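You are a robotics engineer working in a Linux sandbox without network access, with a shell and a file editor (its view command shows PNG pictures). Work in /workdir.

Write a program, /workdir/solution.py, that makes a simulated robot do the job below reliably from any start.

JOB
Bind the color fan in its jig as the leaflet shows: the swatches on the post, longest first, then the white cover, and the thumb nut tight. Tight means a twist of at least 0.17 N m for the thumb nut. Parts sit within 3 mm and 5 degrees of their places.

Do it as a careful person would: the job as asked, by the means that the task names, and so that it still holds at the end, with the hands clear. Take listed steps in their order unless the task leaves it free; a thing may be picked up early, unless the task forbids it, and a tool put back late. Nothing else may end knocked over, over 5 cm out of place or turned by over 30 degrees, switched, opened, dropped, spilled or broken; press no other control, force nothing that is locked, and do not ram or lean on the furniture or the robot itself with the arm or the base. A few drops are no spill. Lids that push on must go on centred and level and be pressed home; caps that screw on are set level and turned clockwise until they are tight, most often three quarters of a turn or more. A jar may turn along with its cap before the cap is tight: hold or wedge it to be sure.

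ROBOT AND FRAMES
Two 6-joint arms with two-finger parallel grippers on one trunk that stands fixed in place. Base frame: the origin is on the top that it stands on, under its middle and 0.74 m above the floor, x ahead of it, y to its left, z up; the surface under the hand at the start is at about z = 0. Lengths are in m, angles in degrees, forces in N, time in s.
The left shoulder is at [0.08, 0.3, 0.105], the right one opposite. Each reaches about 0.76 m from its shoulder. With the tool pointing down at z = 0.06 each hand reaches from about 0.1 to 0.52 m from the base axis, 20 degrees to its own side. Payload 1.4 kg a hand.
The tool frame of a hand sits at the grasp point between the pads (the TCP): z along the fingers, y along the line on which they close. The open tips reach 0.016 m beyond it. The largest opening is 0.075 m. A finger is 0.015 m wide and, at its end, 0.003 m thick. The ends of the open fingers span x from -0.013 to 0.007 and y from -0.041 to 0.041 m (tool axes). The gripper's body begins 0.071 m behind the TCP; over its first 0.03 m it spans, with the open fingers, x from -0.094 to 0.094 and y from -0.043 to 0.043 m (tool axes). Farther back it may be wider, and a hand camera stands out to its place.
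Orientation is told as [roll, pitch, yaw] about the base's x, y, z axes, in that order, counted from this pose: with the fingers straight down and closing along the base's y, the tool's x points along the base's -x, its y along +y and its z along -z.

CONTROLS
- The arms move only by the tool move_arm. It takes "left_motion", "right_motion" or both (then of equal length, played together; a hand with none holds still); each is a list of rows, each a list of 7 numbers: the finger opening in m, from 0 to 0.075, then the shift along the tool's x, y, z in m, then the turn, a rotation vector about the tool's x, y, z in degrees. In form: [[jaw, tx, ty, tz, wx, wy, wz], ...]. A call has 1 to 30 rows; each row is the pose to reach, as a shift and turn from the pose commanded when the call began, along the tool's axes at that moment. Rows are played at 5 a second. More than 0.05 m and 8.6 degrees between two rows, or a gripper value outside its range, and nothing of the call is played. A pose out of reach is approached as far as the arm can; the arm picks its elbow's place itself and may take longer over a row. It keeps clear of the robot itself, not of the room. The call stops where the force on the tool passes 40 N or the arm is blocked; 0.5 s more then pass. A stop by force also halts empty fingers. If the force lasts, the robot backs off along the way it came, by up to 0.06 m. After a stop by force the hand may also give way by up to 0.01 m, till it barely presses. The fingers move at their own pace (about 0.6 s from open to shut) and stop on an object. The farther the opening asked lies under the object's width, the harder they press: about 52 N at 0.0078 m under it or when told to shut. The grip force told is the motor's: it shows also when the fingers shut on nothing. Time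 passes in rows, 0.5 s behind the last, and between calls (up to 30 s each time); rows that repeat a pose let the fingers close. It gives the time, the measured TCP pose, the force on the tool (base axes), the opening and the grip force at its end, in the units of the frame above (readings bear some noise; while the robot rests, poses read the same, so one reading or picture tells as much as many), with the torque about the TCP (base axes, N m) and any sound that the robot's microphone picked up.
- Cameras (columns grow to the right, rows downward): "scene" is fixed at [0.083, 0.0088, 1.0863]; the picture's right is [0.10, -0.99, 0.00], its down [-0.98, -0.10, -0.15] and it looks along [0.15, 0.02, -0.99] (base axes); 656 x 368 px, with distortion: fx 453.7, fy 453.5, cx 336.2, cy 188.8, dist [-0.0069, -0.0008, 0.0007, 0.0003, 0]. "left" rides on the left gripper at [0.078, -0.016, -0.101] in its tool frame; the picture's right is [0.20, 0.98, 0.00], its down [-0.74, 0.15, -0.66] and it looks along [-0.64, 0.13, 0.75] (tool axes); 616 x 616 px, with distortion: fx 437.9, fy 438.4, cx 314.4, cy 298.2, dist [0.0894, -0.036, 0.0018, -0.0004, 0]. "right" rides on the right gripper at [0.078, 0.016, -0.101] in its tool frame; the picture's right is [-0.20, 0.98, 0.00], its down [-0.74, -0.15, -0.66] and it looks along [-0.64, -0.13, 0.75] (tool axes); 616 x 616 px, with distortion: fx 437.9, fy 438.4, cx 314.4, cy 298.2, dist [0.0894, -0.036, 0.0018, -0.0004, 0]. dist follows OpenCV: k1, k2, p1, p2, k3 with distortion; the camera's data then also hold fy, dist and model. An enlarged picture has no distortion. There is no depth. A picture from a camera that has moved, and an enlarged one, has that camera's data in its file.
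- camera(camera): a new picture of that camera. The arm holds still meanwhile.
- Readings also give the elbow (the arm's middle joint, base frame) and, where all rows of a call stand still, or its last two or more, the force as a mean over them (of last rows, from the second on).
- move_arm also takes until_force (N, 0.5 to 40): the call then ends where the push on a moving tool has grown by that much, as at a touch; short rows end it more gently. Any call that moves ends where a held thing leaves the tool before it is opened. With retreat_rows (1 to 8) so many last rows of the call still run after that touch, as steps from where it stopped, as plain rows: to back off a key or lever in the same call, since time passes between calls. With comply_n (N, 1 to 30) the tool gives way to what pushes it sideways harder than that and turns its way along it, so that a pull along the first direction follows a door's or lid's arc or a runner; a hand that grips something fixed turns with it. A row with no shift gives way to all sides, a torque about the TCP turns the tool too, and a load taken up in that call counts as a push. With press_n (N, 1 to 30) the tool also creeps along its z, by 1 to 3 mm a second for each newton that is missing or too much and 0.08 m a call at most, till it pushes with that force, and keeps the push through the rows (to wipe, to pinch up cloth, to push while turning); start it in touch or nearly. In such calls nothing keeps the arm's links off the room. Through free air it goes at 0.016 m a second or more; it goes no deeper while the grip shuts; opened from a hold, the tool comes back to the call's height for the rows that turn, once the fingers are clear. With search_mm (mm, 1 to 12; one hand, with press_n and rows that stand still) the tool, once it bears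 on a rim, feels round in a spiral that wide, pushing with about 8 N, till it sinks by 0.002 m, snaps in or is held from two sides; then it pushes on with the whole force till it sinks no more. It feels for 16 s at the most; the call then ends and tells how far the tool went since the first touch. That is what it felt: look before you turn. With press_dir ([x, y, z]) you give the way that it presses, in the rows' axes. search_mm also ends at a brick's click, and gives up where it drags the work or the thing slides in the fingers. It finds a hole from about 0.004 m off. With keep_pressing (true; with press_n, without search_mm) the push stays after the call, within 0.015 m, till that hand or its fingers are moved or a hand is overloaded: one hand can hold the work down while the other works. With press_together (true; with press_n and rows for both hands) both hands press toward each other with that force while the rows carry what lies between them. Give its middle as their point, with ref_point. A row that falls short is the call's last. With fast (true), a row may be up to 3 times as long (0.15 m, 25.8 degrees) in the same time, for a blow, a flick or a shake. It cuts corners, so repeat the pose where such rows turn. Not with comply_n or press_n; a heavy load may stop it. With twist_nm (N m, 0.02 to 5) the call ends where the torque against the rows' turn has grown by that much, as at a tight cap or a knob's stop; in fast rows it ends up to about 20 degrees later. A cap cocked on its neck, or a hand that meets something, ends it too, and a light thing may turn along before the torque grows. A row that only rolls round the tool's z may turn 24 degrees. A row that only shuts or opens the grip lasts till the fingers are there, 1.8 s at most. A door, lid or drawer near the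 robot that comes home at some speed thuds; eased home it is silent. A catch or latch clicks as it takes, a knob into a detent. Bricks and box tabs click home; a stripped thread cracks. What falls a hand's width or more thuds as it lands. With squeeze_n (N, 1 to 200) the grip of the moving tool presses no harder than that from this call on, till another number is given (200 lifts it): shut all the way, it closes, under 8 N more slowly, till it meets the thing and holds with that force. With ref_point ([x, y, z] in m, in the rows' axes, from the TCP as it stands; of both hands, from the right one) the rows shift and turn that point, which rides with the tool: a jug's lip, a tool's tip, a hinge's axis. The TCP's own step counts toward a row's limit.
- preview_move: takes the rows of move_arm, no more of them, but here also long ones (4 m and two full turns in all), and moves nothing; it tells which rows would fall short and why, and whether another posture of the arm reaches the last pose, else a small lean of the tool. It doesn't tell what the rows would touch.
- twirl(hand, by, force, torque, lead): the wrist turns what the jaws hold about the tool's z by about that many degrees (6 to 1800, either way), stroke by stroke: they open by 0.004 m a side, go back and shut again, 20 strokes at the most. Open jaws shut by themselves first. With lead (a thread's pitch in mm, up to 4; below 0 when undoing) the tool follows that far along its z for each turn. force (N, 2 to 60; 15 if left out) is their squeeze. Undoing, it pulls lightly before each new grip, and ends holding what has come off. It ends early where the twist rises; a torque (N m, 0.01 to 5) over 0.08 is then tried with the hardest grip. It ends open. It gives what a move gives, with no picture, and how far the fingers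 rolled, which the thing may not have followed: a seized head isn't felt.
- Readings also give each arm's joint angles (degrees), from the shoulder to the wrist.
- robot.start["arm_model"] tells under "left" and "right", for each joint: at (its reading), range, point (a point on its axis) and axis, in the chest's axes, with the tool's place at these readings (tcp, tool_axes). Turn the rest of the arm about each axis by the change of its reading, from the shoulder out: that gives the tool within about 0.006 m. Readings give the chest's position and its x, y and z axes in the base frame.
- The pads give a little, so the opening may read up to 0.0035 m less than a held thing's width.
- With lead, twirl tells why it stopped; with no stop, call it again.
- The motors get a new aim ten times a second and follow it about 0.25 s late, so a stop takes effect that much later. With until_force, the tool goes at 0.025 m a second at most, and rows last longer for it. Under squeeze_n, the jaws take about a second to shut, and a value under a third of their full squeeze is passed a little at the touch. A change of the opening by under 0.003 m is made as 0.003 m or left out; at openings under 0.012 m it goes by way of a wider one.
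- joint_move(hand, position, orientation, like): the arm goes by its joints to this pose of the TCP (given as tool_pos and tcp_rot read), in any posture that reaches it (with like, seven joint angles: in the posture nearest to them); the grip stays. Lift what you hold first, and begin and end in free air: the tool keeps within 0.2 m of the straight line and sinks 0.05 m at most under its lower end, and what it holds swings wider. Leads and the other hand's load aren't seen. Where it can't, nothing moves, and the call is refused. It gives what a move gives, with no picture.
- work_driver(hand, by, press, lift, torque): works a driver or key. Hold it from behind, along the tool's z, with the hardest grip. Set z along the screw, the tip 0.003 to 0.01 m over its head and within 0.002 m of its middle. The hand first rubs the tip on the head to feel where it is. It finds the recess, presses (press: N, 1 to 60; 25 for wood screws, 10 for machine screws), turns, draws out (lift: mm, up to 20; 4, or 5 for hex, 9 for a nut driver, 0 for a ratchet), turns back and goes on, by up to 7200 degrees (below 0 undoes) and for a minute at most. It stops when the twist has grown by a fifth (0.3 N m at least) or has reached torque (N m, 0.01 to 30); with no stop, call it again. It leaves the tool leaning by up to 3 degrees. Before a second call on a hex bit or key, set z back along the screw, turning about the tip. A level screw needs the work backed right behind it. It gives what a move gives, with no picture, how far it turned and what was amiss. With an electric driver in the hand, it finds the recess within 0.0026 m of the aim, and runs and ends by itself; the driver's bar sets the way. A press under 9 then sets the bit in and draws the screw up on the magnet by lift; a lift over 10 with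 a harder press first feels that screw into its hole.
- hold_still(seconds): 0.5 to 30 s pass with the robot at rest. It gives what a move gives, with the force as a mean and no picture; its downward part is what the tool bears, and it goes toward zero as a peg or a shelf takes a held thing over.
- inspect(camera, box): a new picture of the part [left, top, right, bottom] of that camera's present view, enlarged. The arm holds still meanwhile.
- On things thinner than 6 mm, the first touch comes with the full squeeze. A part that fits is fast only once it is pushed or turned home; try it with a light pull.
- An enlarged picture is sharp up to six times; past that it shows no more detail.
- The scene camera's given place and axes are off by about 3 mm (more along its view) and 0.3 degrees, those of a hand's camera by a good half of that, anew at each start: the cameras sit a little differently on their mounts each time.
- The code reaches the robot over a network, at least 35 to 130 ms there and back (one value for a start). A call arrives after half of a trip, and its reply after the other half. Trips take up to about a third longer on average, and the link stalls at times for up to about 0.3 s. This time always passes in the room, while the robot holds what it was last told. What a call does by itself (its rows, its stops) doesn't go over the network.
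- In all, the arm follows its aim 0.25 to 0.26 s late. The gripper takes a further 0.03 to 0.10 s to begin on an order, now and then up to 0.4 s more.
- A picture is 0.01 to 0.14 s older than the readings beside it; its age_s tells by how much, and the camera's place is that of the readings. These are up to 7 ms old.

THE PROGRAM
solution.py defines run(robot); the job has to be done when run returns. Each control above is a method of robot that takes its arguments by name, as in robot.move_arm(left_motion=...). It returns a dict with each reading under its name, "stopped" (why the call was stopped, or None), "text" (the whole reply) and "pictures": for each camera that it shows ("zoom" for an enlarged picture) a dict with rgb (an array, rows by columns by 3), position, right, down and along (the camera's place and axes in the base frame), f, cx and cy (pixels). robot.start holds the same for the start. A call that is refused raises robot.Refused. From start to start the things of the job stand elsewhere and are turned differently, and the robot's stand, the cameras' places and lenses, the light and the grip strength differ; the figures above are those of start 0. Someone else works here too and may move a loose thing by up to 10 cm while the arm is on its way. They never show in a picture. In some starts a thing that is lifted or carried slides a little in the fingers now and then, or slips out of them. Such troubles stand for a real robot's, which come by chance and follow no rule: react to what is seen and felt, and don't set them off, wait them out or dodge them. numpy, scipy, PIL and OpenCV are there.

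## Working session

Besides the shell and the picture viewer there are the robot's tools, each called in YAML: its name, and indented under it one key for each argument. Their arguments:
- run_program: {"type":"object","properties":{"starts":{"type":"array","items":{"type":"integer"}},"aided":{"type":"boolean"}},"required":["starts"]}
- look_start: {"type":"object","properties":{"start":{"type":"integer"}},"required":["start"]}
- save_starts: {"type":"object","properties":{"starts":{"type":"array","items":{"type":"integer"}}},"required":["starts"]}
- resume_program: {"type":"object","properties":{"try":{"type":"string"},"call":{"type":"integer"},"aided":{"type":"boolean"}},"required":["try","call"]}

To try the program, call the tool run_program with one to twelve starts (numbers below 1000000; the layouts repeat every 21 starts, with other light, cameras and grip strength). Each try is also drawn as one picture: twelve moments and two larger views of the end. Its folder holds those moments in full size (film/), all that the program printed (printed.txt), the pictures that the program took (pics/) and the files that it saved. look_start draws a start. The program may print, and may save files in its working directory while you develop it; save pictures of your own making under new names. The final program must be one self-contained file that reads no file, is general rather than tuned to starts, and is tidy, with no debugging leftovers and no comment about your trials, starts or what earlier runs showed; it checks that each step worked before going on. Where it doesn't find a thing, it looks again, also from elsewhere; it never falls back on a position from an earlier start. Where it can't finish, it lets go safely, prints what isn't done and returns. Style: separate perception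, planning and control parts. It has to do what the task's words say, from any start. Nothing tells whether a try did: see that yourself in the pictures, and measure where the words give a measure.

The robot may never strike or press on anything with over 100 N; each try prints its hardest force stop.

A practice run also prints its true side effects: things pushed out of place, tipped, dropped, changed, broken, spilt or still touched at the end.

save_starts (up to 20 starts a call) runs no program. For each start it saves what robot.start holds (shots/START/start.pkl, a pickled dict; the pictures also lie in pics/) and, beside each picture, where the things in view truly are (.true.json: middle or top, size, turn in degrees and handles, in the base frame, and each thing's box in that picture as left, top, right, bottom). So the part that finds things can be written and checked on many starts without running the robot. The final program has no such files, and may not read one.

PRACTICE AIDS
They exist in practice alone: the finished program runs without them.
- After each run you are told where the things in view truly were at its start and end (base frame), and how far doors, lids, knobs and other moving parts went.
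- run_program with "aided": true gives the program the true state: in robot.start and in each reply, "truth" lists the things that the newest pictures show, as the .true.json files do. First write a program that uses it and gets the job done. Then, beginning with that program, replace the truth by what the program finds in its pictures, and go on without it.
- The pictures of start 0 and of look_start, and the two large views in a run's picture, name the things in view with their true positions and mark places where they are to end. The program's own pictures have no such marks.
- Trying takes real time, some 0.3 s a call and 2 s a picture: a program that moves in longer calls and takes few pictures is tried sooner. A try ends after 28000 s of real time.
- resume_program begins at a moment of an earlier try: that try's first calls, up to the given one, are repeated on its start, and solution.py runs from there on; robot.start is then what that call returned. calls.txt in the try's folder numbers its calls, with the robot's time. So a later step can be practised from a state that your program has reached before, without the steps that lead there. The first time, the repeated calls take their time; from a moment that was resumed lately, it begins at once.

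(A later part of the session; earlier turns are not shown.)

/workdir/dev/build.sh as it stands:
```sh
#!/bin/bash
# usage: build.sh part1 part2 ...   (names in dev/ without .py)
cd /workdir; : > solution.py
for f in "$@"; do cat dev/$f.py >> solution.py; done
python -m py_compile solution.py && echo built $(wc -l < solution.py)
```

```bash
cd /workdir/dev; cat p1_common.py p1b_shapes.py p3b_map.py trace.py b.sh
```

```text
"""Bind a color fan: swatches and cover onto the post of the jig, then the thumb nut.

The file has four parts: geometry, perception, planning and control.
Lengths are in metres; angles are in degrees where nothing else is said.
Poses are 4 x 4 matrices; a_in_b is the pose of a in the frame of b.
"""
import functools
import itertools
from collections import namedtuple

import cv2
import numpy as np
from scipy.spatial.transform import Rotation

# --------------------------------------------------------------------------------------
# Geometry
# --------------------------------------------------------------------------------------

X, Y, Z = np.eye(3)
FINGERS_DOWN = np.diag([-1.0, 1.0, -1.0, 1.0])


def frame(rotation=np.eye(3), position=(0, 0, 0)):
    pose = np.eye(4)
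    pose[:3, :3], pose[:3, 3] = rotation, position
    return pose


def shift(x=0.0, y=0.0, z=0.0):
    return frame(position=(x, y, z))


def turn(axis, degrees):
    return frame(Rotation.from_rotvec(np.asarray(axis) * np.radians(degrees)).as_matrix())


def flat(position, yaw):
    """A level pose."""
    return shift(*position) @ turn(Z, yaw)


def inverse(pose):
    return frame(pose[:3, :3].T, -pose[:3, :3].T @ pose[:3, 3])


def carry(pose, points):
    return np.asarray(points) @ pose[:3, :3].T + pose[:3, 3]


def from_step(step):
    """The pose given by a shift and a rotation vector in radians."""
    return frame(Rotation.from_rotvec(step[3:]).as_matrix(), step[:3])


def to_step(pose):
    return np.r_[pose[:3, 3], Rotation.from_matrix(pose[:3, :3]).as_rotvec()]


def gap_between(a, b):
    """Distance and angle between two poses."""
    step = to_step(inverse(a) @ b)
    return np.linalg.norm(step[:3]), np.degrees(np.linalg.norm(step[3:]))


def blend(a, b, share):
    return a @ from_step(to_step(inverse(a) @ b) * share)


def yaw_of(pose):
    return np.degrees(np.arctan2(pose[1, 0], pose[0, 0]))


def lean_of(pose):
    """Angle between the pose's z and the vertical."""
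    return np.degrees(np.arccos(np.clip(pose[2, 2], -1, 1)))


def wrap(degrees):
    return (degrees + 180) % 360 - 180


def unit(vectors):
    return vectors / np.maximum(np.linalg.norm(vectors, axis=-1, keepdims=True), 1e-12)


def box_corners(xs, ys, zs):
    return np.array(list(itertools.product(xs, ys, zs)), float)


def circle(radius, count=24):
    angles = np.linspace(0, 2 * np.pi, count, endpoint=False)
    return radius * np.c_[np.cos(angles), np.sin(angles), np.zeros(count)]


def spread(position, tilt, yaw):
    """Covariance of a pose: position in metres (one number or three), angles in degrees."""
    return np.diag(np.r_[np.ones(3) * position, np.radians([tilt, tilt, yaw])] ** 2)


# --------------------------------------------------------------------------------------
# Geometry: the shapes of the things and of the hand
# --------------------------------------------------------------------------------------

# A part is a rounded prism. Its frame sits on its underside, on the axis of its hole, with x
# toward its label; `back` is the way from the hole to the nearer end, `seat` its place's height.
Part = namedtuple("Part", "name colour length back width height corner seat")
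SWATCHES = [Part(name, name.split()[0], length, 0.017, 0.034, 0.004, 0.006, 0.014 + 0.004 * i)
            for i, (name, length) in enumerate([
                ("red swatch", 0.170), ("orange swatch", 0.156), ("yellow swatch", 0.142),
                ("green swatch", 0.128), ("blue swatch", 0.114), ("white cover", 0.100)])]
NUT = Part("thumb nut", "brass", 0.025, 0.0125, 0.025, 0.015, 0.0125, 0.038)
PARTS = SWATCHES + [NUT]
HOLE_RADIUS = 0.0033

# The jig's frame sits on the table under the post, with x toward the labels.
PLATE_X, PLATE_Y, PLATE_TOP, PLATE_BEVEL = (-0.040, 0.190), 0.045, 0.010, 0.0012
POCKET_X, POCKET_Y, POCKET_TOP = (-0.01755, 0.1676), 0.01755, 0.0134
SCREWS = [np.array([x, y, 0.0107]) for x in (-0.030, 0.180) for y in (-0.035, 0.035)]
PINS = [np.array([0.072, y, 0.0]) for y in (-0.0215, 0.0215)]
PIN_RADIUS, PIN_TOP, PIN_TOP_RADIUS = 0.004, 0.043, 0.00205
POST_RADIUS, POST_TOP = 0.003, 0.046

# The rails of a drying rest cross under a swatch, this far to either side of its middle.
RAIL_OFFSET, RAIL_WIDTH, RAIL_TOP = 0.030, 0.010, 0.012

# The leaflet's frame sits at the middle of its foot, with x toward its back.
LEAFLET_WIDTH, LEAFLET_TOP, LEAFLET_DEPTH = 0.42, (0.138, 0.265), 0.195

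# Cross-sections of a finger in the tool's frame: z, the two ends in x, the thickness.
FINGER = np.array([(0.016, -0.0055, 0.0055, 0.003), (-0.010, -0.027, 0.007, 0.007),
                   (-0.035, -0.050, 0.009, 0.017), (-0.050, -0.075, 0.010, 0.026),
                   (-0.062, -0.085, 0.010, 0.028)])
TIP = FINGER[0, 0]
WIDE_OPEN = 0.075


def rim_of(part, pitch=0.002):
    """Points round a part's underside, and the outward directions there."""
    x0, x1 = part.corner - part.back, part.length - part.back - part.corner
    y = part.width / 2 - part.corner
    centres = np.array([(x1, y, 0), (x0, y, 0), (x0, -y, 0), (x1, -y, 0)])
    count = max(2, int(np.pi / 2 * part.corner / pitch * 1.5))
    arcs = np.roll(circle(1.0, 8 * count), -1, 0)[::2].reshape(4, count, 3)
    points, outward = [], []
    for start, end, arc, side in zip(centres, np.roll(centres, -1, 0), arcs, (Y, -X, -Y, X)):
        count = int(np.linalg.norm(end - start) / pitch + 0.5)
        line = start + (np.arange(count)[:, None] + 0.5) / max(count, 1) * (end - start)
        points += [start + part.corner * arc, line + part.corner * side]
        outward += [arc, np.tile(side, (count, 1))]
    return np.vstack(points), np.vstack(outward)


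def body_of(part):
    rim = rim_of(part, 0.006)[0]
    return np.vstack([rim, rim + part.height * Z])


def leaflet_body():
    section = [(0, 0), LEAFLET_TOP, (LEAFLET_DEPTH, 0)]
    return np.array([(x, side * LEAFLET_WIDTH / 2, z) for x, z in section for side in (-1, 1)])


def gripper_bodies(gap):
    """Convex bodies, in the tool's frame, that cover the fingers and their slide."""
    bodies = [box_corners((-0.090, 0.008), np.linspace(-0.045, 0.045, 5), (-0.066, -0.080))]
    for side in (-1, 1):
        rings = [box_corners((x0, x1), side * (gap / 2 + np.array([0, thick])), (z,))
                 for z, x0, x1, thick in FINGER]
        bodies += [np.vstack(pair) for pair in zip(rings, rings[1:])]
    return bodies


# --------------------------------------------------------------------------------------
# Perception: measuring things
# --------------------------------------------------------------------------------------

COARSE = (0.008, 0.005, 0.003, 0.002, 0.001, 0.001)
FINE = (0.003, 0.002, 0.001, 0.0007)


def tiles_of(picture):
    """Regions of the scene camera's picture that, enlarged, show the arms' reach at 0.8 px a millimetre."""
    size = np.array(picture.rgb.shape[1::-1])
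    points = carry(inverse(picture.pose), box_corners((0.02, 0.75), (-0.75, 0.55), (0,)))
    pixels = np.clip(picture.pixels(points), 0, size)
    low, high = pixels.min(0), pixels.max(0)
    tile = size / np.clip(800 * points[:, 2].mean() / picture.focal[0], 1, 6)
    starts = [np.linspace(a, b - width, int(np.ceil((b - a) / width - 0.1))) if b - a > width else [max(0, b - width)]
              for a, b, width in zip(low, high, tile)]
    return [[int(u), int(v), int(u + tile[0]), int(v + tile[1])] for u, v in itertools.product(*starts)]


def measure_mount(picture, mount, gap):
    """The camera's true pose in the tool's frame, from an enlarged picture of the fingertips."""
    fit = fit_outline(picture, fingertip_outline(gap), inverse(mount), spread(0.0015, 0.03, 0.03),
                      (0.004, 0.002, 0.001, 0.0005))
    return inverse(fit.pose) if agreement(fit) > 0.6 else mount


def measure_leaflet(pictures, tables):
    """The leaflet's pose from pictures of the scene camera; None if it is not seen."""
    guess = find_leaflet(TopView(pictures, tables, (0.3, 0, 0), 0.8, 0.005))
    if guess is None:
        return None
    fits = [(fit_outline(picture, leaflet_outline(table), inverse(picture.pose) @ guess,
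                         spread((0.01, 0.02, 0.001), 0.2, 2), (0.03, 0.015, 0.008, 0.004)), picture)
            for picture, table in zip(pictures, tables)]
    fit, picture = min(fits, key=lambda pair: np.trace(pair[0].covariance[:2, :2]))
    pose = picture.pose @ fit.pose
    return flat((*pose[:2, 3], 0), yaw_of(pose))


def measure_part(picture, part, guess, covariance, reaches=FINE, hidden=None):
    """Fit a part near a guess. Both poses are in the map's frame."""
    outline = part_outline(part, picture.table_colour)
    fit = fit_outline(picture, outline, inverse(picture.pose) @ guess, covariance, reaches, hidden=hidden)
    return fit._replace(pose=picture.pose @ fit.pose)


def is_plain(picture, part, fit):
    """Whether the picture bears out a fit: the sides, an end and the colour between them."""
    colour = face_share(picture, part, inverse(picture.pose) @ fit.pose, picture.table_colour)
    return agreement(fit, "side") > 0.55 and agreement(fit, "end") > 0.5 and colour > 0.6


def has_moved(picture, part, before, after):
    """Whether two poses of a part look different in the picture."""
    old, new = (picture.pixels(carry(inverse(picture.pose) @ pose, body_of(part))) for pose in (before, after))
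    return np.linalg.norm(new - old, axis=1)[picture.shows(new)].max(initial=0) > 2.0


def region_round(picture, point, size):
    """A square region of the picture round a point of the map."""
    limit = np.array(picture.rgb.shape[1::-1]) - size
    corner = np.clip(picture.pixels(carry(inverse(picture.pose), point)) - size / 2, 0, limit).astype(int)
    return [*corner.tolist(), *(corner + size).tolist()]


def measure_jig(picture, guess, covariance, stack, reaches=FINE, hidden=None):
    """Fit the jig near a guess; None if too little of it is seen there."""
    bodies = [body_of(part) + part.seat * Z for part in stack]
    fits = []
    for along in (0, -0.003, 0.003, -0.006, 0.006):
        fits.append(fit_outline(picture, jig_outline, inverse(picture.pose) @ guess @ shift(along),
                                covariance, reaches, bodies, hidden))
        if agreement(fits[-1], "end", "pin") > 0.8:
            break
    fit = max(fits, key=lambda fit: agreement(fit, "end", "pin"))
    if agreement(fit) < 0.6 or sum(fit.found.values()) < 25:
        return None
    return fit._replace(pose=picture.pose @ fit.pose)


# --------------------------------------------------------------------------------------
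# Perception: the map
# --------------------------------------------------------------------------------------

class Map:
    """Where the things were last seen."""

    def __init__(self):
        self.jig = self.leaflet = None
        self.loose = {}   # parts that are not on the post yet, with their poses
        self.rests = {}   # the poses in which swatches lay on the drying rests
        self.stack = []   # parts on the post

    def hide_leaflet(self, picture):
        if self.leaflet is not None:
            picture.hide([carry(self.leaflet, leaflet_body())], 0.01)

    def read_overview(self, pictures):
        """Take in pictures of the scene camera; where they overlap, the earlier ones count."""
        tables = [np.median([picture.table_colour for picture in pictures], 0)] * len(pictures)
        if self.leaflet is None:
            self.leaflet = measure_leaflet(pictures, tables)
        for picture in pictures:
            self.hide_leaflet(picture)
        self.read_view(TopView(pictures, tables, (0.3, 0, 0.015), 0.8, 0.0015))

    def read_picture(self, picture):
        """Take in a picture of a hand's camera."""
        self.hide_leaflet(picture)
        eye, ray = picture.pose[:3, 3], picture.pose[:3, 2]
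        centre = eye + ray * eye[2] / max(-ray[2], 0.7)
        self.read_view(TopView([picture], [picture.table_colour], (*centre[:2], 0.015), 0.3, 0.0015))

    def read_view(self, view):
        if self.jig is None:
            self.jig = find_jig(view)
        for part in PARTS:
            if part in self.stack:
                continue
            score, pose = self.match(view, part)
            if score > 0.6:
                self.loose[part] = shift(z=(0 if part is NUT else RAIL_TOP) - pose[2, 3]) @ pose
                if part is not NUT:
                    self.rests.setdefault(part, self.loose[part])

    def match(self, view, part):
        """find_part; the search for the nut leaves out the swatches, whose colours are like brass."""
        if part is NUT:
            bound = [(swatch, self.jig) for swatch in self.stack if swatch.colour in ("orange", "yellow")]
            for swatch, pose in [*self.loose.items(), *bound]:
                if swatch is not NUT:
                    points, outward = rim_of(swatch)
                    view.ignore(carry(pose, points + 0.004 * outward))
        return find_part(view, part)

    def locate(self, picture, part):
        """Look for a part round its last place, lying at any height or leaning. Gives a Fit or None."""
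        self.hide_leaflet(picture)
        last = self.loose[part]
        centre = carry(last, (part.length / 2 - part.back, 0, 0))
        fits = []
        for height in (last[2, 3], 0.0, 0.014, 0.028, 0.042):
            view = TopView([picture], [picture.table_colour],
                           (*centre[:2], height + part.height), 0.18, 0.0012)
            pose = self.match(view, part)[1]
            if pose is not None:
                fit = measure_part(picture, part, pose, spread(0.008, 8, 4), COARSE)
                if is_plain(picture, part, fit):
                    fits.append(fit)
                    if agreement(fit) > 0.85:
                        break
        return max(fits, key=agreement, default=None)

    def note_part(self, part, pose):
        """Keep a measured pose. Tells whether the part lies flat on the table or on a rest."""
        height = carry(pose, (part.length / 2 - part.back, 0, 0))[2]
        support = RAIL_TOP if height > RAIL_TOP / 2 and part is not NUT else 0.0
        lies_flat = lean_of(pose) < (12 if part is NUT else 4) and abs(height - support) < 0.007
        self.loose[part] = flat((*pose[:2, 3], support), yaw_of(pose)) if lies_flat else pose
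        if lies_flat and support:
            self.rests[part] = self.loose[part]
        return lies_flat




# ---- debugging hooks
import time,traceback
PICS=[]
def _wrap(cls,name,show):
    f=getattr(cls,name) if cls else globals()[name]
    def g(*a,**k):
        try: r=f(*a,**k)
        except Trouble as e: print('   !',name,e); raise
        t=show(r,*a,**k)
        if t is not None: print(t)
        return r
    if cls: setattr(cls,name,g)
    else: globals()[name]=g
def _fs(f): return '%.2f '%agreement(f)+' '.join('%s %d/%d'%(k[:2],f.found[k],f.expected[k]) for k in f.found)
def _pl(p): return '(%.0f %.0f %.1f y%.1f l%.1f)'%(*p[:3,3]*1e3,yaw_of(p),lean_of(p))
def _gd(g): R=g.pose; return 'x%.0f h%.0f p%.0f r%.0f d%.1f'%(carry(R,TIP*Z)[0]*1e3,np.degrees(np.arctan2(R[0,1],R[1,1])),-np.degrees(np.arcsin(R[2,0])),np.degrees(np.arcsin(R[2,1])),depth_of(SWATCHES[0],R)*1e3)
def _look(p,h,region=None):
    p.n=len(PICS); p.call=h.robot.n
    PICS.append(dict(call=h.robot.n,side=h.side,pose=p.pose,focal=p.focal,centre=p.centre,dist=p.dist,mount=h.mount,gap=h.gap,part=h.part and h.part.name,held=h.held,region=region,fits=[],read=h.read,aim=h.aim,stack=len(JOB[0].world.stack)))
    cv2.imwrite('p%d.png'%p.n,p.rgb[...,::-1].astype(np.uint8),[cv2.IMWRITE_PNG_COMPRESSION,1])
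def _fit(kind):
    def show(f,p,*a,**k):
        if hasattr(p,'n') and f is not None: PICS[p.n]['fits'].append((a[0].name if kind=='part' else 'jig',f.pose))
        p.last=getattr(p,'last',{}); p.last[kind]=f; LAST[kind]=(getattr(p,'n',-1),f)
    return show
LAST={}; JOB=[]
def _lf(kind): n,f=LAST[kind]; return 'p%d '%n+(_fs(f) if f is not None else 'none')
_wrap(Hand,'look',_look); _wrap(None,'measure_part',_fit('part')); _wrap(None,'measure_jig',_fit('jig'))
_wrap(Planner,'choose',lambda r,s,part:'#%d PLAN %s %s'%(JOB[0].robot.n,part.name,r and '%s %s %s'%(r.side,_gd(r.grasp),'' if r.spot is None else _pl(r.spot))))
_wrap(Map,'read_overview',lambda r,w,p:'overview %d pics jig %s leaflet %s '%(len(p),w.jig is not None and _pl(w.jig),w.leaflet is not None and _pl(w.leaflet))+' '.join(k.colour+_pl(v) for k,v in w.loose.items()))
_wrap(Map,'locate',lambda r,w,p,part:' locate p%d %s'%(p.n,r and _pl(r.pose)+' '+_fs(r)))
_wrap(Job,'calibrate',lambda r,j,h:' calibrated %s %s %s'%(h.side,_lf('jig'),st(inverse(j.world.jig)@LAST['jig'][1].pose)))
_wrap(Job,'follow',lambda r,j,h,part,pose:' follow %s tips %s %s'%(_pl(r),(carry(inverse(r)@h.pose,TIP*Z)*1e3).round(1),_lf('part')))
def _on(j,h,jig): return '%s lag %s'%(st(inverse(jig)@h.pose@h.held),((h.read-h.aim)[:3,3]*1e3).round(1))
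def _vj(r,j,h,jig):
    LAST['J']=r; return ' #%d post %s held %s jig %s | %s | %s'%(j.robot.n,_on(j,h,r),(h.held[:3,3]*1e3).round(1),((inverse(j.world.jig)@r)[:3,3]*1e3).round(1),_lf('part'),_lf('jig'))
_wrap(Job,'view_jig',_vj)
_wrap(Hand,'wriggle',lambda r,h,g,rad:' #%d wriggled %s'%(h.robot.n,_on(0,h,LAST['J'])))
_wrap(Hand,'sink',lambda r,h,g:' #%d sink %s %s'%(h.robot.n,r,_on(0,h,LAST['J'])))
_wrap(Job,'pick',lambda r,j,h,part,pose,g:' picked gap %.1f %s %s'%(h.gap*1e3,st(g.pose@h.held),_lf('part')))
_wrap(Job,'is_seated',lambda r,j,h,part,jig:' SEATED %s %s %s %s t=%.0f'%(r,part.name,st(inverse(LAST['jig'][1].pose@shift(z=part.seat))@LAST['part'][1].pose) if LAST['jig'][1] else 'nojig',_lf('part'),h.readings['clock']))
_init=Job.__init__
def _init2(s,robot): _init(s,robot); JOB.append(s)
Job.__init__=_init2
_run=run
def _state(j): return dict(world=dict(jig=j.world.jig,leaflet=j.world.leaflet,loose={k.name:v for k,v in j.world.loose.items()},rests={k.name:v for k,v in j.world.rests.items()},stack=[k.name for k in j.world.stack]),hands={k:dict(errors=h.arm.errors,doubt=h.arm.doubt,mount=h.mount,jaw=h.jaw,cal=h.calibrated,part=h.part and h.part.name,held=h.held) for k,h in j.hands.items()})
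def _restore(j,s):
    N={p.name:p for p in PARTS}; w=s['world']; W=j.world; W.jig,W.leaflet=w['jig'],w['leaflet']; W.loose={N[k]:v for k,v in w['loose'].items()}; W.rests={N[k]:v for k,v in w['rests'].items()}; W.stack=[N[k] for k in w['stack']]
    for k,d in s['hands'].items(): h=j.hands[k]; h.arm.errors,h.arm.doubt,h.mount,h.jaw,h.calibrated,h.part,h.held=d['errors'],d['doubt'],d['mount'],d['jaw'],d['cal'],d['part'] and N[d['part']],d['held']
STATES={}
_try=Job.try_part
def _try2(j,part): STATES[j.robot.n]=_state(j); pickle.dump(STATES,open('states.pkl','wb')); pickle.dump(PICS,open('pics.pkl','wb')); return _try(j,part)
_tt=Job.tighten
def _tt2(j,h,jig): STATES[j.robot.n]=dict(_state(j),jig=jig,aim=h.aim,side=h.side); print('TIGHTEN at',j.robot.n,_on(j,h,jig)); return _tt(j,h,jig)
Job.tighten=_tt2
Job.try_part=_try2
def run(robot):
    out=sys.stdout; sys.stdout=open('log.txt','w',buffering=1); t0=time.time()
    try: _run(Spy(robot))
    except BaseException: traceback.print_exc(file=sys.stdout)
    finally:
        pickle.dump(PICS,open('pics.pkl','wb')); pickle.dump(STATES,open('states.pkl','wb')); print('real time %.0f'%(time.time()-t0)); sys.stdout=out
        print(''.join(l[:200] for l in open('log.txt').readlines()[-3:]))
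#!/bin/bash
/workdir/dev/build.sh p1_common p1b_shapes p2_fit p3_outline p3b_map p4_arm p5_plan p6_hand p7_job "$@"
```

```bash
cd /workdir/dev; cat p5_plan.py p4_arm.py
```

```text
# --------------------------------------------------------------------------------------
# Planning: grasps, places and routes
# --------------------------------------------------------------------------------------

Box = namedtuple("Box", "inverse half berth")       # berth: the gap that is liked round it
Grasp = namedtuple("Grasp", "pose cost")            # the tool's pose in the part's frame
Plan = namedtuple("Plan", "side grasp spot")        # no spot: the part goes onto the post

FOLDED = np.radians([0.0, -12, 112, 78, 90, 0])
PARKED = FOLDED + np.radians([-90, 0, 0, 0, 0, 0])
SEARCH_POSTURES = [np.radians([bearing, -12, 95, wrist, 90, roll]) for bearing in (-45, 0, 45)
                   for wrist, roll in ((85, -90), (85, 0), (85, 90), (55, 0))]
HOVER = 0.072                                       # the fingertips' height over the table, on the way
ABOVE_POST = POST_TOP + 0.012


def box(pose, xs, ys, zs, berth=0.003):
    limits = np.array([xs, ys, zs], float)
    return Box(inverse(pose @ shift(*limits.mean(1))), np.ptp(limits, axis=1) / 2, berth)


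def part_box(part, pose):
    return box(pose, (-part.back, part.length - part.back), (-part.width / 2, part.width / 2), (0, part.height))


def opening_for(part):
    return part.width + 0.016


def hand_spheres(gap):
    """Rows of x, y, z and radius, in the tool's frame, that fill the hand."""
    rows = [(x, y, -0.084, 0.027) for x in (-0.076, -0.044, -0.012) for y in (-0.03, 0, 0.03)]
    rows += [(-0.044, 0, z, 0.045) for z in (-0.12, -0.16)]
    rows += [(0.085, y, -0.109, 0.028) for y in (-0.016, 0.016)] + [(0.04, 0, -0.115, 0.025)]
    for z in (0.0145, 0.011, 0.006, 0.0, -0.008, -0.018, -0.03, -0.045, -0.06):
        x0, x1, thick = (np.interp(-z, -FINGER[:, 0], FINGER[:, k]) for k in (1, 2, 3))
        for x in np.linspace(x0 + thick / 2, x1 - thick / 2, 4):
            rows += [(x, side * (gap + thick) / 2, z, thick / 2) for side in (-1, 1)]
    return np.array(rows)


def grasp_pose(x, heading, pitch, roll, depth):
    """The tool with its fingertips at x of the part, the lowest of them `depth` under it.

    With no heading the camera is on the side of the hole; pitch lowers the camera.
    """
    rotation = turn(Z, heading) @ turn(Y, -pitch) @ turn(X, roll) @ FINGERS_DOWN
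    lowest = carry(rotation, box_corners(FINGER[0, 1:3], (0,), (0,)))[:, 2].min()
    return shift(x, 0, -depth - lowest) @ rotation @ shift(z=-TIP)


def grasps_of(part, for_post):
    """Ways to hold a part. Those for the post keep the hole in view and the hand nearly upright."""
    if part is NUT:
        leans = [(0, 0)] if for_post else itertools.product((-25, 0, 15, 30, 40, 45), (-14, 0, 14))
        return [Grasp(grasp_pose(0, heading, pitch, roll, -0.004), abs(pitch) / 20 + abs(roll) / 10)
                for pitch, roll in leans for heading in range(0, 360, 10)]
    grasps = []
    for heading, pitch, roll, x, depth in itertools.product(
            (0, 180), (-20, -10, 0, 10, 20, 30, 40), (0,) if for_post else (-14, 0, 14),
            np.arange(0, 0.056, 0.005), (0.0025, 0.0)):
        if depth or not roll:
            cost = (pitch / 25) ** 2 + abs(roll) / 5 + abs(x - (0.035 if heading else 0.015)) / 0.04
            grasps.append(Grasp(grasp_pose(x, heading, pitch, roll, depth), cost + (not depth)))
    return grasps


def depth_of(part, grasp):
    """How far the fingertips reach under a part that is held in this pose."""
    tips = box_corners(FINGER[0, 1:3], (-part.width / 2, part.width / 2), (TIP,))
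    return -carry(grasp, tips)[:, 2].min()


def letting_go(part, grasp):
    """The tool's pose over a part's place with the fingertips just clear of what lies below."""
    return shift(z=max(0.0, depth_of(part, grasp) + 0.0005)) @ grasp


def distances(points, obstacle):
    """Signed distances from points to a box."""
    beyond = np.abs(carry(obstacle.inverse, points)) - obstacle.half
    return np.linalg.norm(np.maximum(beyond, 0), axis=-1) + np.minimum(beyond.max(-1), 0)


class Planner:
    """Chooses grasps and routes that keep the arms off the things on the map."""

    def __init__(self, world, arms):
        self.world, self.arms = world, arms

    def obstacles(self, side, without=None):
        world, origin = self.world, np.eye(4)
        boxes = [box(origin, (-2, 2), (-2, 2), (-1, 0)), box(origin, (-0.06, 0.06), (-0.06, 0.06), (0, 1))]
        for name, arm in self.arms.items():
            reach, top = (0.045, 0.1) if name == side else (0.11, 0.45)
            boxes.append(box(shift(*arm.base), (-reach, reach), (-reach, reach), (0, top)))
        if world.leaflet is not None:
            board = world.leaflet @ turn(Y, np.degrees(np.arctan2(*LEAFLET_TOP)))
            half = LEAFLET_WIDTH / 2
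            boxes.append(box(board, (0, 0.1), (-half, half), (0, np.hypot(*LEAFLET_TOP)), 0.025))
        if world.jig is not None:
            rim = POCKET_Y + 0.007
            boxes += [box(world.jig, PLATE_X, (-PLATE_Y, PLATE_Y), (0, PLATE_TOP)),
                      box(world.jig, np.add(POCKET_X, (-0.007, 0.007)), (-rim, rim), (0, SWATCHES[0].seat))]
            boxes += [box(world.jig @ shift(*at), (-radius, radius), (-radius, radius), (0, top))
                      for at, radius, top in [(0 * Z, POST_RADIUS, POST_TOP)]
                      + [(pin, PIN_RADIUS, PIN_TOP) for pin in PINS]]
            boxes += [part_box(part, world.jig @ shift(z=part.seat)) for part in world.stack]
        for part, pose in world.rests.items():
            for x in part.length / 2 - part.back + np.array([-RAIL_OFFSET, RAIL_OFFSET]):
                boxes.append(box(pose, (x - RAIL_WIDTH / 2, x + RAIL_WIDTH / 2), (-0.036, 0.036), (-RAIL_TOP, 0)))
        return boxes + [part_box(part, pose) for part, pose in world.loose.items() if part is not without]

    def clearances(self, side, angles, spheres, boxes):
        """The gap between the arm and each box, for each row of joint angles."""
        tools, joints = self.arms[side].posture(angles)
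        shares = np.linspace(0, 1, 5)[:, None]
        forearm = joints[:, None, 2] * (1 - shares) + joints[:, None, 3] * shares
        hand = spheres[:, :3] @ tools[:, :3, :3].transpose(0, 2, 1) + tools[:, None, :3, 3]
        centres = np.concatenate([hand, forearm, joints[:, 4:5]], 1)
        radii = np.r_[spheres[:, 3], np.full(6, 0.05)]
        return np.array([(distances(centres, obstacle) - radii).min(1) for obstacle in boxes]).T

    def costs(self, side, part, tools, rise=0.015):
        """How awkward it is to work at each tool pose and to rise from it; infinite where it can't be."""
        arm = self.arms[side]
        angles, room = arm.solve(tools)
        room = np.minimum(room, arm.solve(shift(z=rise) @ tools)[1])
        costs = np.full(len(tools), np.inf)
        reached = room > 2.5
        if reached.any():
            boxes = self.obstacles(side, part)
            spheres = np.vstack([hand_spheres(part.width), hand_spheres(opening_for(part))])
            gaps = self.clearances(side, angles[reached], spheres, boxes)
            berths = np.array([obstacle.berth for obstacle in boxes])
            crowding = 250 * np.clip(berths - gaps, 0, None).sum(1) + np.clip(3 - room[reached] / 4, 0, None)
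            costs[reached] = np.where(gaps.min(1) > -0.001, crowding, np.inf)
        return costs

    def costs_at_post(self, side, part, grasps):
        seats = np.array([self.world.jig @ shift(z=part.seat) @ letting_go(part, g.pose) for g in grasps])
        costs = self.costs(side, part, seats, ABOVE_POST - part.seat)
        if part is NUT:
            costs[:] = costs.min()
        return costs + [grasp.cost for grasp in grasps]

    def choose(self, part):
        """The best way to bring a part to the post: at once, or by way of a spot on the table."""
        pose = self.world.loose[part]
        grasps = grasps_of(part, True)
        at_post = {side: self.costs_at_post(side, part, grasps) for side in self.arms}
        cost, side, grasp = self.cheapest(part, pose, grasps, at_post)
        if np.isfinite(cost):
            return Plan(side, grasp, None)
        fetches = grasps_of(part, False)
        tools = pose @ np.array([grasp.pose for grasp in fetches])
        at_start = {side: self.costs(side, part, tools) + [grasp.cost for grasp in fetches] for side in self.arms}
        plans = []
        for spot in self.free_spots(part):
            onward = self.cheapest(part, spot, grasps, at_post)[0]
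            if np.isfinite(onward):
                cost, side, grasp = self.cheapest(part, spot, fetches, at_start, setting_down=True)
                if np.isfinite(cost):
                    plans.append((cost + onward + 3 * gap_between(pose, spot)[0], Plan(side, grasp, spot)))
                    if len(plans) >= 12:
                        break
        return min(plans, key=lambda plan: plan[0])[1] if plans else None

    def cheapest(self, part, pose, grasps, other_costs, setting_down=False):
        """The hand and grasp with the least cost at `pose` and at the other end of the way."""
        best = (np.inf, None, None)
        for side, others in other_costs.items():
            usable = [i for i in np.argsort(others)[:120] if np.isfinite(others[i])]
            if usable:
                tools = [letting_go(part, grasps[i].pose) if setting_down else grasps[i].pose for i in usable]
                costs = others[usable] + self.costs(side, part, pose @ np.array(tools))
                if costs.min() < best[0]:
                    best = (costs.min(), side, grasps[usable[costs.argmin()]])
        return best

    def free_spots(self, part):
        """Poses on the bare table between the things, those near the jig and in line with it first."""
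        world = self.world
        known = [arm.base for arm in self.arms.values()] + [world.jig[:3, 3]]
        known += [pose[:3, 3] for pose in world.rests.values()]
        if world.leaflet is not None:
            known += list(carry(world.leaflet, leaflet_body()))
        hull = cv2.convexHull(np.array(known, np.float32)[:, :2].copy())
        boxes = [obstacle for side in self.arms for obstacle in self.obstacles(side, part)[1:]]
        rim = rim_of(part, 0.012)[0]
        yaws = yaw_of(world.loose[part] if part is NUT else world.jig) + np.arange(-90, 91, 30)
        spots = np.array([flat((x, y, 0), yaw) for x in np.arange(0.14, 0.6, 0.03)
                          for y in np.arange(-0.6, 0.6, 0.03) for yaw in yaws])
        outlines = rim @ spots[:, :3, :3].transpose(0, 2, 1) + spots[:, None, :3, 3] + 0.002 * Z
        free = np.min([distances(outlines, obstacle).min(1) for obstacle in boxes], 0) > 0.025
        spots = [spot for spot, outline in zip(spots[free], outlines[free])
                 if all(cv2.pointPolygonTest(hull, point[:2].tolist(), False) > 0 for point in outline[::3])]
        return sorted(spots, key=lambda spot: gap_between(spot, world.jig)[0] + gap_between(spot, world.jig)[1] / 900)

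    def suits_post(self, side, part, held):
        """Whether a part can go onto the post as it now lies in the fingers."""
        grasp = inverse(held)
        if part is NUT:
            return lean_of(grasp @ FINGERS_DOWN) < 12
        return depth_of(part, grasp) < 0.009 and np.isfinite(self.costs_at_post(side, part, [Grasp(grasp, 0)])[0])

    def spot_for(self, side, part, held, near):
        """The free spot nearest to a pose on which a hand can set down what it holds; None if there is none."""
        spots = sorted(self.free_spots(part), key=lambda spot: gap_between(spot, near)[0])
        costs = self.costs(side, part, np.array(spots) @ letting_go(part, inverse(held))) if spots else []
        return next((spot for spot, cost in zip(spots, costs) if cost < 2), None)

    def jig_view(self, side):
        """Joint angles from which a hand's camera has the post and an end of the jig in view."""
        grasps = grasps_of(SWATCHES[-1], True)
        grasp = grasps[self.costs_at_post(side, SWATCHES[-1], grasps).argmin()]
        return self.hover(side, self.world.jig @ shift(z=POST_TOP) @ grasp.pose, HOVER + 0.02)

    def nut_heading(self, side, held):
        """The turn of the held nut over the post that leaves the wrist most room to either side."""
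        headings = np.arange(0, 360, 10)
        angles, room = self.arms[side].solve([self.world.jig @ flat(POST_TOP * Z, heading) @ inverse(held)
                                              for heading in headings])
        return headings[np.where(room > 2.5, np.abs(angles[:, 5]), np.inf).argmin()]

    def is_roomy(self, side, angles, spheres):
        return self.clearances(side, angles, spheres, self.obstacles(side)).min() > 0.03

    def hover(self, side, tool, height=HOVER):
        """Joint angles over a tool pose; what is out of reach straight up is made up by the shoulder."""
        arm = self.arms[side]
        rise = max(height - carry(tool, TIP * Z)[2], 0.02)
        shares = np.linspace(1, 0, 6)
        angles, room = arm.solve([shift(z=share * rise) @ tool for share in shares])
        best = np.argmax(np.minimum(room, 2) + 1e-3 * shares)
        angles[best, 1] -= (1 - shares[best]) * rise / np.hypot(*(tool[:2, 3] - arm.base[:2]))
        return angles[best]

    def route(self, side, start, goal, spheres, without=None):
        """Joint angles to pass through: the straight way if it is clear, else a higher one. None if none is."""
        def raised(angles, degrees):
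            return angles - np.radians([0, degrees, 0, 0, 0, 0])

        def folded(angles, degrees):
            return raised(np.r_[angles[0], FOLDED[1:5], angles[5]], degrees)

        boxes = self.obstacles(side, without)
        needed = np.minimum(self.clearances(side, [start, goal], spheres, boxes).min(0) - 0.002, 0.02)
        routes = [[goal]] + [[via(start, degrees), via(goal, degrees), goal]
                             for via, degrees in ((raised, 5), (raised, 12), (folded, 0), (raised, 25), (folded, 20))]
        for route in routes:
            path = np.vstack([np.linspace(a, b, int(np.abs(b - a).max() / 0.03) + 2)
                              for a, b in zip([start, *route], route)])
            if (self.clearances(side, path, spheres, boxes) > needed).all():
                return route
        return None


# --------------------------------------------------------------------------------------
# Planning: the arm
# --------------------------------------------------------------------------------------

JOINTS = [0, 1, 3, 4, 5, 6]


class Arm:
    """Kinematics of one arm, and a running estimate of how it differs from its readings.

    `errors` holds six joint offsets (radians), two factors for the sag under the arm's own
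    weight, and the shift of the arm's base against the frame in which the things are mapped.
    """

    def __init__(self, model, chest):
        self.reference = np.radians(np.array(model["at"])[JOINTS])
        self.limits = np.radians(np.array(model["range"])[JOINTS])
        self.limits[2, 0] = np.radians(22)  # the arm is stretched out just under this angle
        self.points = np.array(model["point"])[JOINTS] + chest
        self.axes = unit(np.array(model["axis"])[JOINTS])
        self.tool = frame(Rotation.from_matrix(np.array(model["tool_axes"]).T).as_matrix(),
                          np.array(model["tcp"]) + chest)
        self.base = self.points[0] * [1, 1, 0]
        self.errors = np.r_[np.radians([0, -0.8, 0, -0.8, 0, 0, 0.1, 0.5]), 0, 0, 0]
        self.doubt = np.diag(np.r_[np.radians([1, 1, 1.2, 2, 2.5, 3, 0.05, 0.3]),
                                   0.007, 0.007, 0.002] ** 2)

    def chain(self, angles):
        """Tool poses, joint points and joint axes for rows of joint angles."""
        angles = np.atleast_2d(angles)
        pose = np.tile(np.eye(4), (len(angles), 1, 1))
        points, axes = np.zeros((2, len(angles), 6, 3))
        for j, (point, axis) in enumerate(zip(self.points, self.axes)):
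            axes[:, j] = pose[:, :3, :3] @ axis
            points[:, j] = pose[:, :3, :3] @ point + pose[:, :3, 3]
            joint = np.tile(np.eye(4), (len(angles), 1, 1))
            turned = np.outer(angles[:, j] - self.reference[j], axis)
            joint[:, :3, :3] = Rotation.from_rotvec(turned).as_matrix()
            joint[:, :3, 3] = point - joint[:, :3, :3] @ point
            pose = pose @ joint
        return pose @ self.tool, points, axes

    def bend(self, angles, errors):
        """By how much the links are turned further than the motors read."""
        tool, points, axes = self.chain(angles)
        gripper = tool[:, :3, 3] - 0.11 * tool[:, :3, 2]
        hand = [(4.4, points[:, 4]), (8.8, gripper)]
        links = [(11.8, points[:, 1:3].mean(1)), (9.8, points[:, 2:4].mean(1))]
        bend = np.tile(errors[:6], (len(tool), 1))
        for j, factor, weights in ((1, errors[6], links + hand), (3, errors[7], hand)):
            torque = sum(np.cross(at - points[:, j], -newtons * Z) for newtons, at in weights)
            bend[:, j] += factor * np.sum(torque * axes[:, j], 1)
        return bend

    def posture(self, angles, errors=None):
        """True tool poses and joint points for rows of motor angles."""
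        errors = self.errors if errors is None else errors
        tool, points, _ = self.chain(np.atleast_2d(angles) + self.bend(angles, errors))
        return shift(*errors[8:]) @ tool, points + errors[8:]

    def true_pose(self, angles, read, errors=None):
        return self.posture(angles, errors)[0][0] @ inverse(self.chain(angles)[0][0]) @ read

    def bodies(self, angles):
        """Convex bodies, in the map's frame, that cover the arm."""
        tool, points = self.posture(angles)
        cube = 0.042 * box_corners((-1, 1), (-1, 1), (-1, 1))
        links = [np.vstack([a + cube, b + cube]) for a, b in zip(points[0], points[0, 1:])]
        hand = [box_corners((-0.10, 0.012), (-0.07, 0.07), (-0.17, TIP)),
                box_corners((0, 0.105), (-0.035, 0.035), (-0.13, -0.09))]
        return links + [carry(tool[0], body) for body in hand]

    def solve(self, poses):
        """Motor angles for true tool poses, and the room to the nearest joint limit in degrees."""
        goals = shift(*-self.errors[8:]) @ np.array(poses).reshape(-1, 4, 4)
        angles = self.first_guess(goals)
        for _ in range(14):
            tool, points, axes = self.chain(angles)
            twist = Rotation.from_matrix(goals[:, :3, :3] @ tool[:, :3, :3].transpose(0, 2, 1))
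            miss = np.c_[goals[:, :3, 3] - tool[:, :3, 3], 0.2 * twist.as_rotvec()]
            rates = np.concatenate([np.cross(axes, tool[:, None, :3, 3] - points), 0.2 * axes], 2)
            step = np.linalg.solve(rates @ rates.transpose(0, 2, 1) + 1e-5 * np.eye(6),
                                   rates @ miss[..., None])[..., 0]
            angles += step * 0.5 / np.maximum(np.abs(step).max(1, keepdims=True), 0.5)
        angles[:, 5] = np.radians(wrap(np.degrees(angles[:, 5])))
        angles -= self.bend(angles, self.errors)
        room = np.degrees(np.minimum(angles - self.limits[:, 0], self.limits[:, 1] - angles).min(1))
        return angles, np.where(np.linalg.norm(miss, axis=1) < 3e-4, room, -90.0)

    def first_guess(self, goals):
        wrist = goals[:, :3, 3] - 0.166 * goals[:, :3, 2] - self.base
        bearing = np.arctan2(wrist[:, 1], wrist[:, 0])
        roll = np.arctan2(-goals[:, 1, 0], -goals[:, 0, 0]) - bearing
        angles = np.tile(np.radians([0.0, 20, 85, 65, 90, 0]), (len(goals), 1))
        angles[:, 0] = bearing * np.sign(self.axes[0, 2])
        angles[:, 5] = np.radians(wrap(np.degrees(roll))) * -np.sign(self.axes[0, 2])
        return angles

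    def learn(self, angles, read, thing_in_tool, thing, covariance):
        """Refine `errors` from the sight of a thing whose pose is known within `covariance`."""
        def miss(errors):
            return to_step(inverse(thing) @ self.true_pose(angles, read, errors) @ thing_in_tool)

        now = miss(self.errors)
        slopes = np.array([miss(self.errors + 1e-5 * s) - now for s in np.eye(11)]).T / 1e-5
        total = slopes @ self.doubt @ slopes.T + covariance + spread(0.0012, 0.35, 0.35)
        if now @ np.linalg.solve(total, now) > 60:
            return
        gain = self.doubt @ slopes.T @ np.linalg.inv(total)
        self.errors = self.errors - gain @ now
        self.doubt = self.doubt - gain @ slopes @ self.doubt
```

```bash
cd /workdir/runs 2>/dev/null || cd /workdir; ls; ls 015_start0 | head -20; sed -n '70,200p' 015_start0/log.txt | cut -c1-190
```

```text
002_start1
003_start5
004_start0
005_start0
005_start12
005_start2
006_start0
006_start1
006_start2
006_start3
006_start4
006_start5
006_start6
006_start7
006_start8
006_start9
007_start10
007_start11
007_start12
007_start13
007_start14
007_start15
007_start16
007_start17
007_start18
007_start19
008_start0
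009_start0
010_start0
011_start0
012_start0
013_start0
014_start0
015_start0
015_start19
015_start3
015_start5
calls.log
calls.txt
film
film.png
log.txt
p0.png
p1.png
p10.png
p100.png
p101.png
p102.png
p103.png
p104.png
p105.png
p106.png
p107.png
p11.png
p12.png
p13.png
p14.png
 locate p57 (264 151 19.1 y-81.5 l0.7) 1.00 en 21/21 ho 24/24 si 101/101
 follow (260 152 14.7 y-81.2 l0.5) tips [36.1  0.7 17.3] p58 0.97 en 35/35 ho 19/24 si 110/110
 follow (262 151 16.0 y-81.3 l0.7) tips [35.4  0.   8.4] p59 0.96 en 42/42 ho 17/24 si 110/110
 follow (262 151 15.7 y-81.4 l0.8) tips [34.1 -0.7  8. ] p60 0.96 en 40/40 ho 17/24 si 110/110
 follow (262 151 16.1 y-81.4 l0.8) tips [34.1 -0.4 -2.7] p61 0.97 en 42/42 ho 18/24 si 110/110
 follow (262 151 16.0 y-81.4 l0.8) tips [34.9  0.3 -2.7] p62 0.97 en 42/42 ho 18/24 si 110/110
 picked gap 32.9 [ -0.53   0.09  -1.95 | -0.16  0.11 -0.10] p64 1.00 en 19/19 ho 24/24 si 31/31
 #191 post [ -1.30  -1.26  67.78 |  0.22 -0.90  0.31] lag [0. 0. 0.] held [-34.9  -0.1  22.6] jig [-1.3 -0.4  1.7] | p65 0.92 en 38/39 ho 15/24 si 59/59 | p65 1.00 en 15/15 pi 13/13 si 73/73
 #194 post [  1.89  -0.15  60.12 |  0.53 -0.47 -0.21] lag [ 0.6 -0.5  1.4] held [-33.6   0.3  21.1] jig [-1.1  0.   1.3] | p67 1.00 en 18/18 ho 24/24 si 30/30 | p66 1.00 en 13/13 pi 13/13 si
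 #197 post [  1.19   0.39  54.42 |  0.02 -0.06 -0.47] lag [ 0.5 -0.9  3.4] held [-33.4   0.4  20.9] jig [-1.3 -0.4  1.3] | p69 0.97 en 18/18 ho 22/24 si 31/31 | p68 0.99 en 10/11 pi 15/15 si
 #200 post [ -0.78   1.21  47.28 |  0.09  0.83  0.12] lag [ 0.8 -1.   2.9] held [-34.9  -0.1  22.5] jig [-1.7 -0.7  1.3] | p71 1.00 en 19/19 ho 24/24 si 31/31 | p70 1.00 en 6/6 pi 22/22 si 7
 #202 wriggled [ -1.19   1.94  46.34 |  0.38  0.85 -0.24] lag [1.8 1.  4.7]
 #203 wriggled [ -0.87   2.32  46.29 |  0.48  0.75 -0.16] lag [2.2 0.7 4.7]
 #204 wriggled [ -0.97   2.21  46.29 |  0.48  0.75 -0.16] lag [2.1 0.8 4.7]
 #205 wriggled [ -0.46   2.32  46.31 |  0.48  0.75 -0.16] lag [2.2 0.3 4.7]
 #205 sink False [ -0.46   2.32  46.31 |  0.48  0.75 -0.16] lag [2.2 0.3 4.7]
 #207 post [  0.99   1.26  58.03 |  0.20  0.48 -0.15] lag [-0.  -2.1 -1.7] held [-34.9  -0.1  22.5] jig [-1.2  0.3  1.7] | p72 0.91 en 38/39 ho 15/24 si 59/60 | p72 1.00 en 13/13 pi 16/16 si
 #209 post [  0.77   2.15  58.54 |  0.52  0.45 -0.29] lag [ 0.4 -2.  -0.7] held [-34.9  -0.1  22.5] jig [-2.  -1.4  1.5] | p73 0.93 en 38/39 ho 17/24 si 60/60 | p73 1.00 en 16/16 pi 16/16 si
 #212 post [  1.25   0.96  58.03 |  0.51  0.17 -0.38] lag [ 1.3 -1.5  3.3] held [-33.5   0.4  20.8] jig [-2.1 -1.3  1.3] | p75 1.00 en 18/18 ho 24/24 si 30/30 | p74 1.00 en 14/14 pi 16/16 si
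 #215 post [ -0.58  -0.08  48.64 |  0.05 -0.16  0.06] lag [ 2.  -1.8  3.2] held [-34.    0.2  21.4] jig [-1.4 -0.3  1. ] | p77 1.00 en 18/18 ho 24/24 si 32/32 | p76 1.00 en 3/3 pi 25/25 si 7
 #217 wriggled [  0.35   0.26  43.34 |  0.34  0.34 -0.09] lag [ 0.1 -0.4  1. ]
 #218 sink True [  0.58  -0.16  42.25 |  0.24  0.24 -0.07] lag [-0.2 -0.6  1. ]
 #220 wriggled [  1.10  -0.07  33.60 |  0.14  0.33 -0.04] lag [-0.1 -1.2  1. ]
 #220 sink True [  1.10  -0.07  33.60 |  0.14  0.33 -0.04] lag [-0.1 -1.2  1. ]
 SEATED True blue swatch [  0.93   0.09   0.51 |  0.28 -0.31  0.14] p78 0.81 en 30/31 ho 16/24 si 87/110 t=291
#226 PLAN white cover right x35 h-180 p-0 r0 d2.5 
 locate p79 (372 -347 11.3 y-95.5 l1.9) 0.98 en 39/42 ho 24/24 si 96/96
 follow (373 -346 11.3 y-95.6 l1.3) tips [36.2 -0.2 24.7] p80 0.94 en 38/42 ho 19/24 si 96/96
 follow (374 -345 11.2 y-95.4 l1.5) tips [37.7 -1.8  7.3] p81 0.98 en 38/42 ho 24/24 si 96/96
 follow (373 -345 11.1 y-95.4 l1.3) tips [35.6  0.6  5.6] p82 0.95 en 38/42 ho 20/24 si 96/96
 follow (374 -344 11.0 y-95.4 l1.4) tips [35.   0.4 -2.7] p83 0.95 en 36/42 ho 24/24 si 94/96
 picked gap 32.9 [  0.89  -0.16   1.93 | -0.34  0.78  0.24] p85 1.00 en 18/18 ho 24/24 si 24/24
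   ! view_jig the white cover is not seen in the fingers
Trying again: the white cover is not seen in the fingers.
#253 PLAN white cover right x35 h-180 p-0 r0 d-0.0 
 locate p87 (199 -30 4.2 y-119.7 l1.0) 0.98 en 39/42 ho 24/24 si 96/96
 follow (199 -29 2.4 y-119.7 l0.3) tips [33.8  0.  25.1] p88 0.98 en 39/42 ho 24/24 si 96/96
 follow (199 -29 2.3 y-119.8 l0.4) tips [34.7  0.1 12.5] p89 0.97 en 37/42 ho 24/24 si 96/96
 follow (198 -29 2.6 y-119.7 l0.5) tips [36.7  0.3  4.4] p90 0.96 en 36/42 ho 24/24 si 96/96
 follow (199 -29 2.5 y-119.8 l0.3) tips [35.5  0.2  1.3] p91 0.98 en 38/42 ho 24/24 si 96/96
 follow (199 -29 2.3 y-119.8 l0.3) tips [35.3  0.2  1.3] p92 0.98 en 39/42 ho 24/24 si 96/96
 picked gap 32.9 [  0.21   0.10  -1.19 |  0.60  0.11 -0.05] p94 0.96 en 16/19 ho 24/24 si 28/28
 #275 post [ -0.20  -1.53  75.22 | -0.46  0.80  0.14] lag [0. 0. 0.] held [-33.9   0.1  16.5] jig [-0.  -0.7  0.6] | p96 0.94 en 15/18 ho 23/24 si 26/26 | p95 1.00 en 7/7 pi 15/15 si 74/74
 #277 post [ -0.23   0.48  58.90 | -0.08  0.08 -0.04] lag [0.5 1.3 1.8] held [-33.9   0.1  16.5] jig [-1.2 -0.6  0.7] | p97 0.95 en 37/39 ho 20/24 si 47/47 | p97 1.00 pi 16/16 si 72/72
 #279 post [ -0.25   0.39  51.67 | -0.12 -0.01 -0.05] lag [0.5 1.5 1.7] held [-33.9   0.1  16.5] jig [-1.2 -0.8  0.9] | p98 0.93 en 37/39 ho 18/24 si 47/47 | p98 0.98 pi 20/22 si 69/69
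 #281 post [  0.16  -0.15  48.30 | -0.18 -0.06 -0.04] lag [0.1 1.5 1.1] held [-33.9   0.1  16.5] jig [-1.5 -1.   0.9] | p99 0.99 en 38/39 ho 24/24 si 47/47 | p99 0.99 pi 24/25 si 68/68
 #282 sink True [ -0.04   0.40  41.06 |  0.02 -0.16 -0.04] lag [0.5 1.7 1.2]
 #283 sink True [ -0.01   0.96  36.26 |  0.11 -0.06 -0.04] lag [0.9 0.  2.3]
 SEATED False white cover [ -0.66   0.40   2.52 | -0.19  0.57 -0.17] p100 0.88 en 37/42 ho 10/24 si 96/96 t=354
Trying again: the white cover is not seen on its seat.
#289 PLAN white cover right x35 h-180 p-0 r0 d2.5 
 locate p101 (314 -30 37.6 y-90.4 l1.3) 0.88 en 38/42 ho 9/24 si 96/96
 follow (314 -30 37.9 y-90.1 l1.9) tips [35.5 -0.3 22. ] p102 0.85 en 31/42 ho 11/24 si 96/96
 follow (314 -30 37.7 y-90.3 l1.8) tips [34.6  0.5 13.1] p103 0.91 en 42/42 ho 10/24 si 96/96
 follow (313 -29 37.5 y-90.0 l2.0) tips [35.   0.4  2.9] p104 0.90 en 39/42 ho 11/24 si 96/96
 follow (314 -30 37.3 y-90.2 l1.9) tips [34.9 -0.2 -2. ] p105 0.93 en 42/42 ho 14/24 si 95/96
   ! pick the white cover is not seen in the fingers
Trying again: the white cover is not seen in the fingers.
#313 PLAN white cover right x35 h-180 p-0 r0 d-0.0 
 locate p107 (200 -31 26.9 y-89.9 l0.3) 0.91 en 38/42 ho 13/24 si 96/96
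Traceback (most recent call last):
  File "solution.py", line 1733, in run
    try: _run(Spy(robot))
         ~~~~^^^^^^^^^^^^
  File "solution.py", line 1633, in run
    Job(robot).work()
    ~~~~~~~~~~~~~~~^^
  File "solution.py", line 1629, in work
    raise Trouble(f"the {part.name} could not be brought to its seat")
<run_path>.Trouble: the white cover could not be brought to its seat
real time 2076
```

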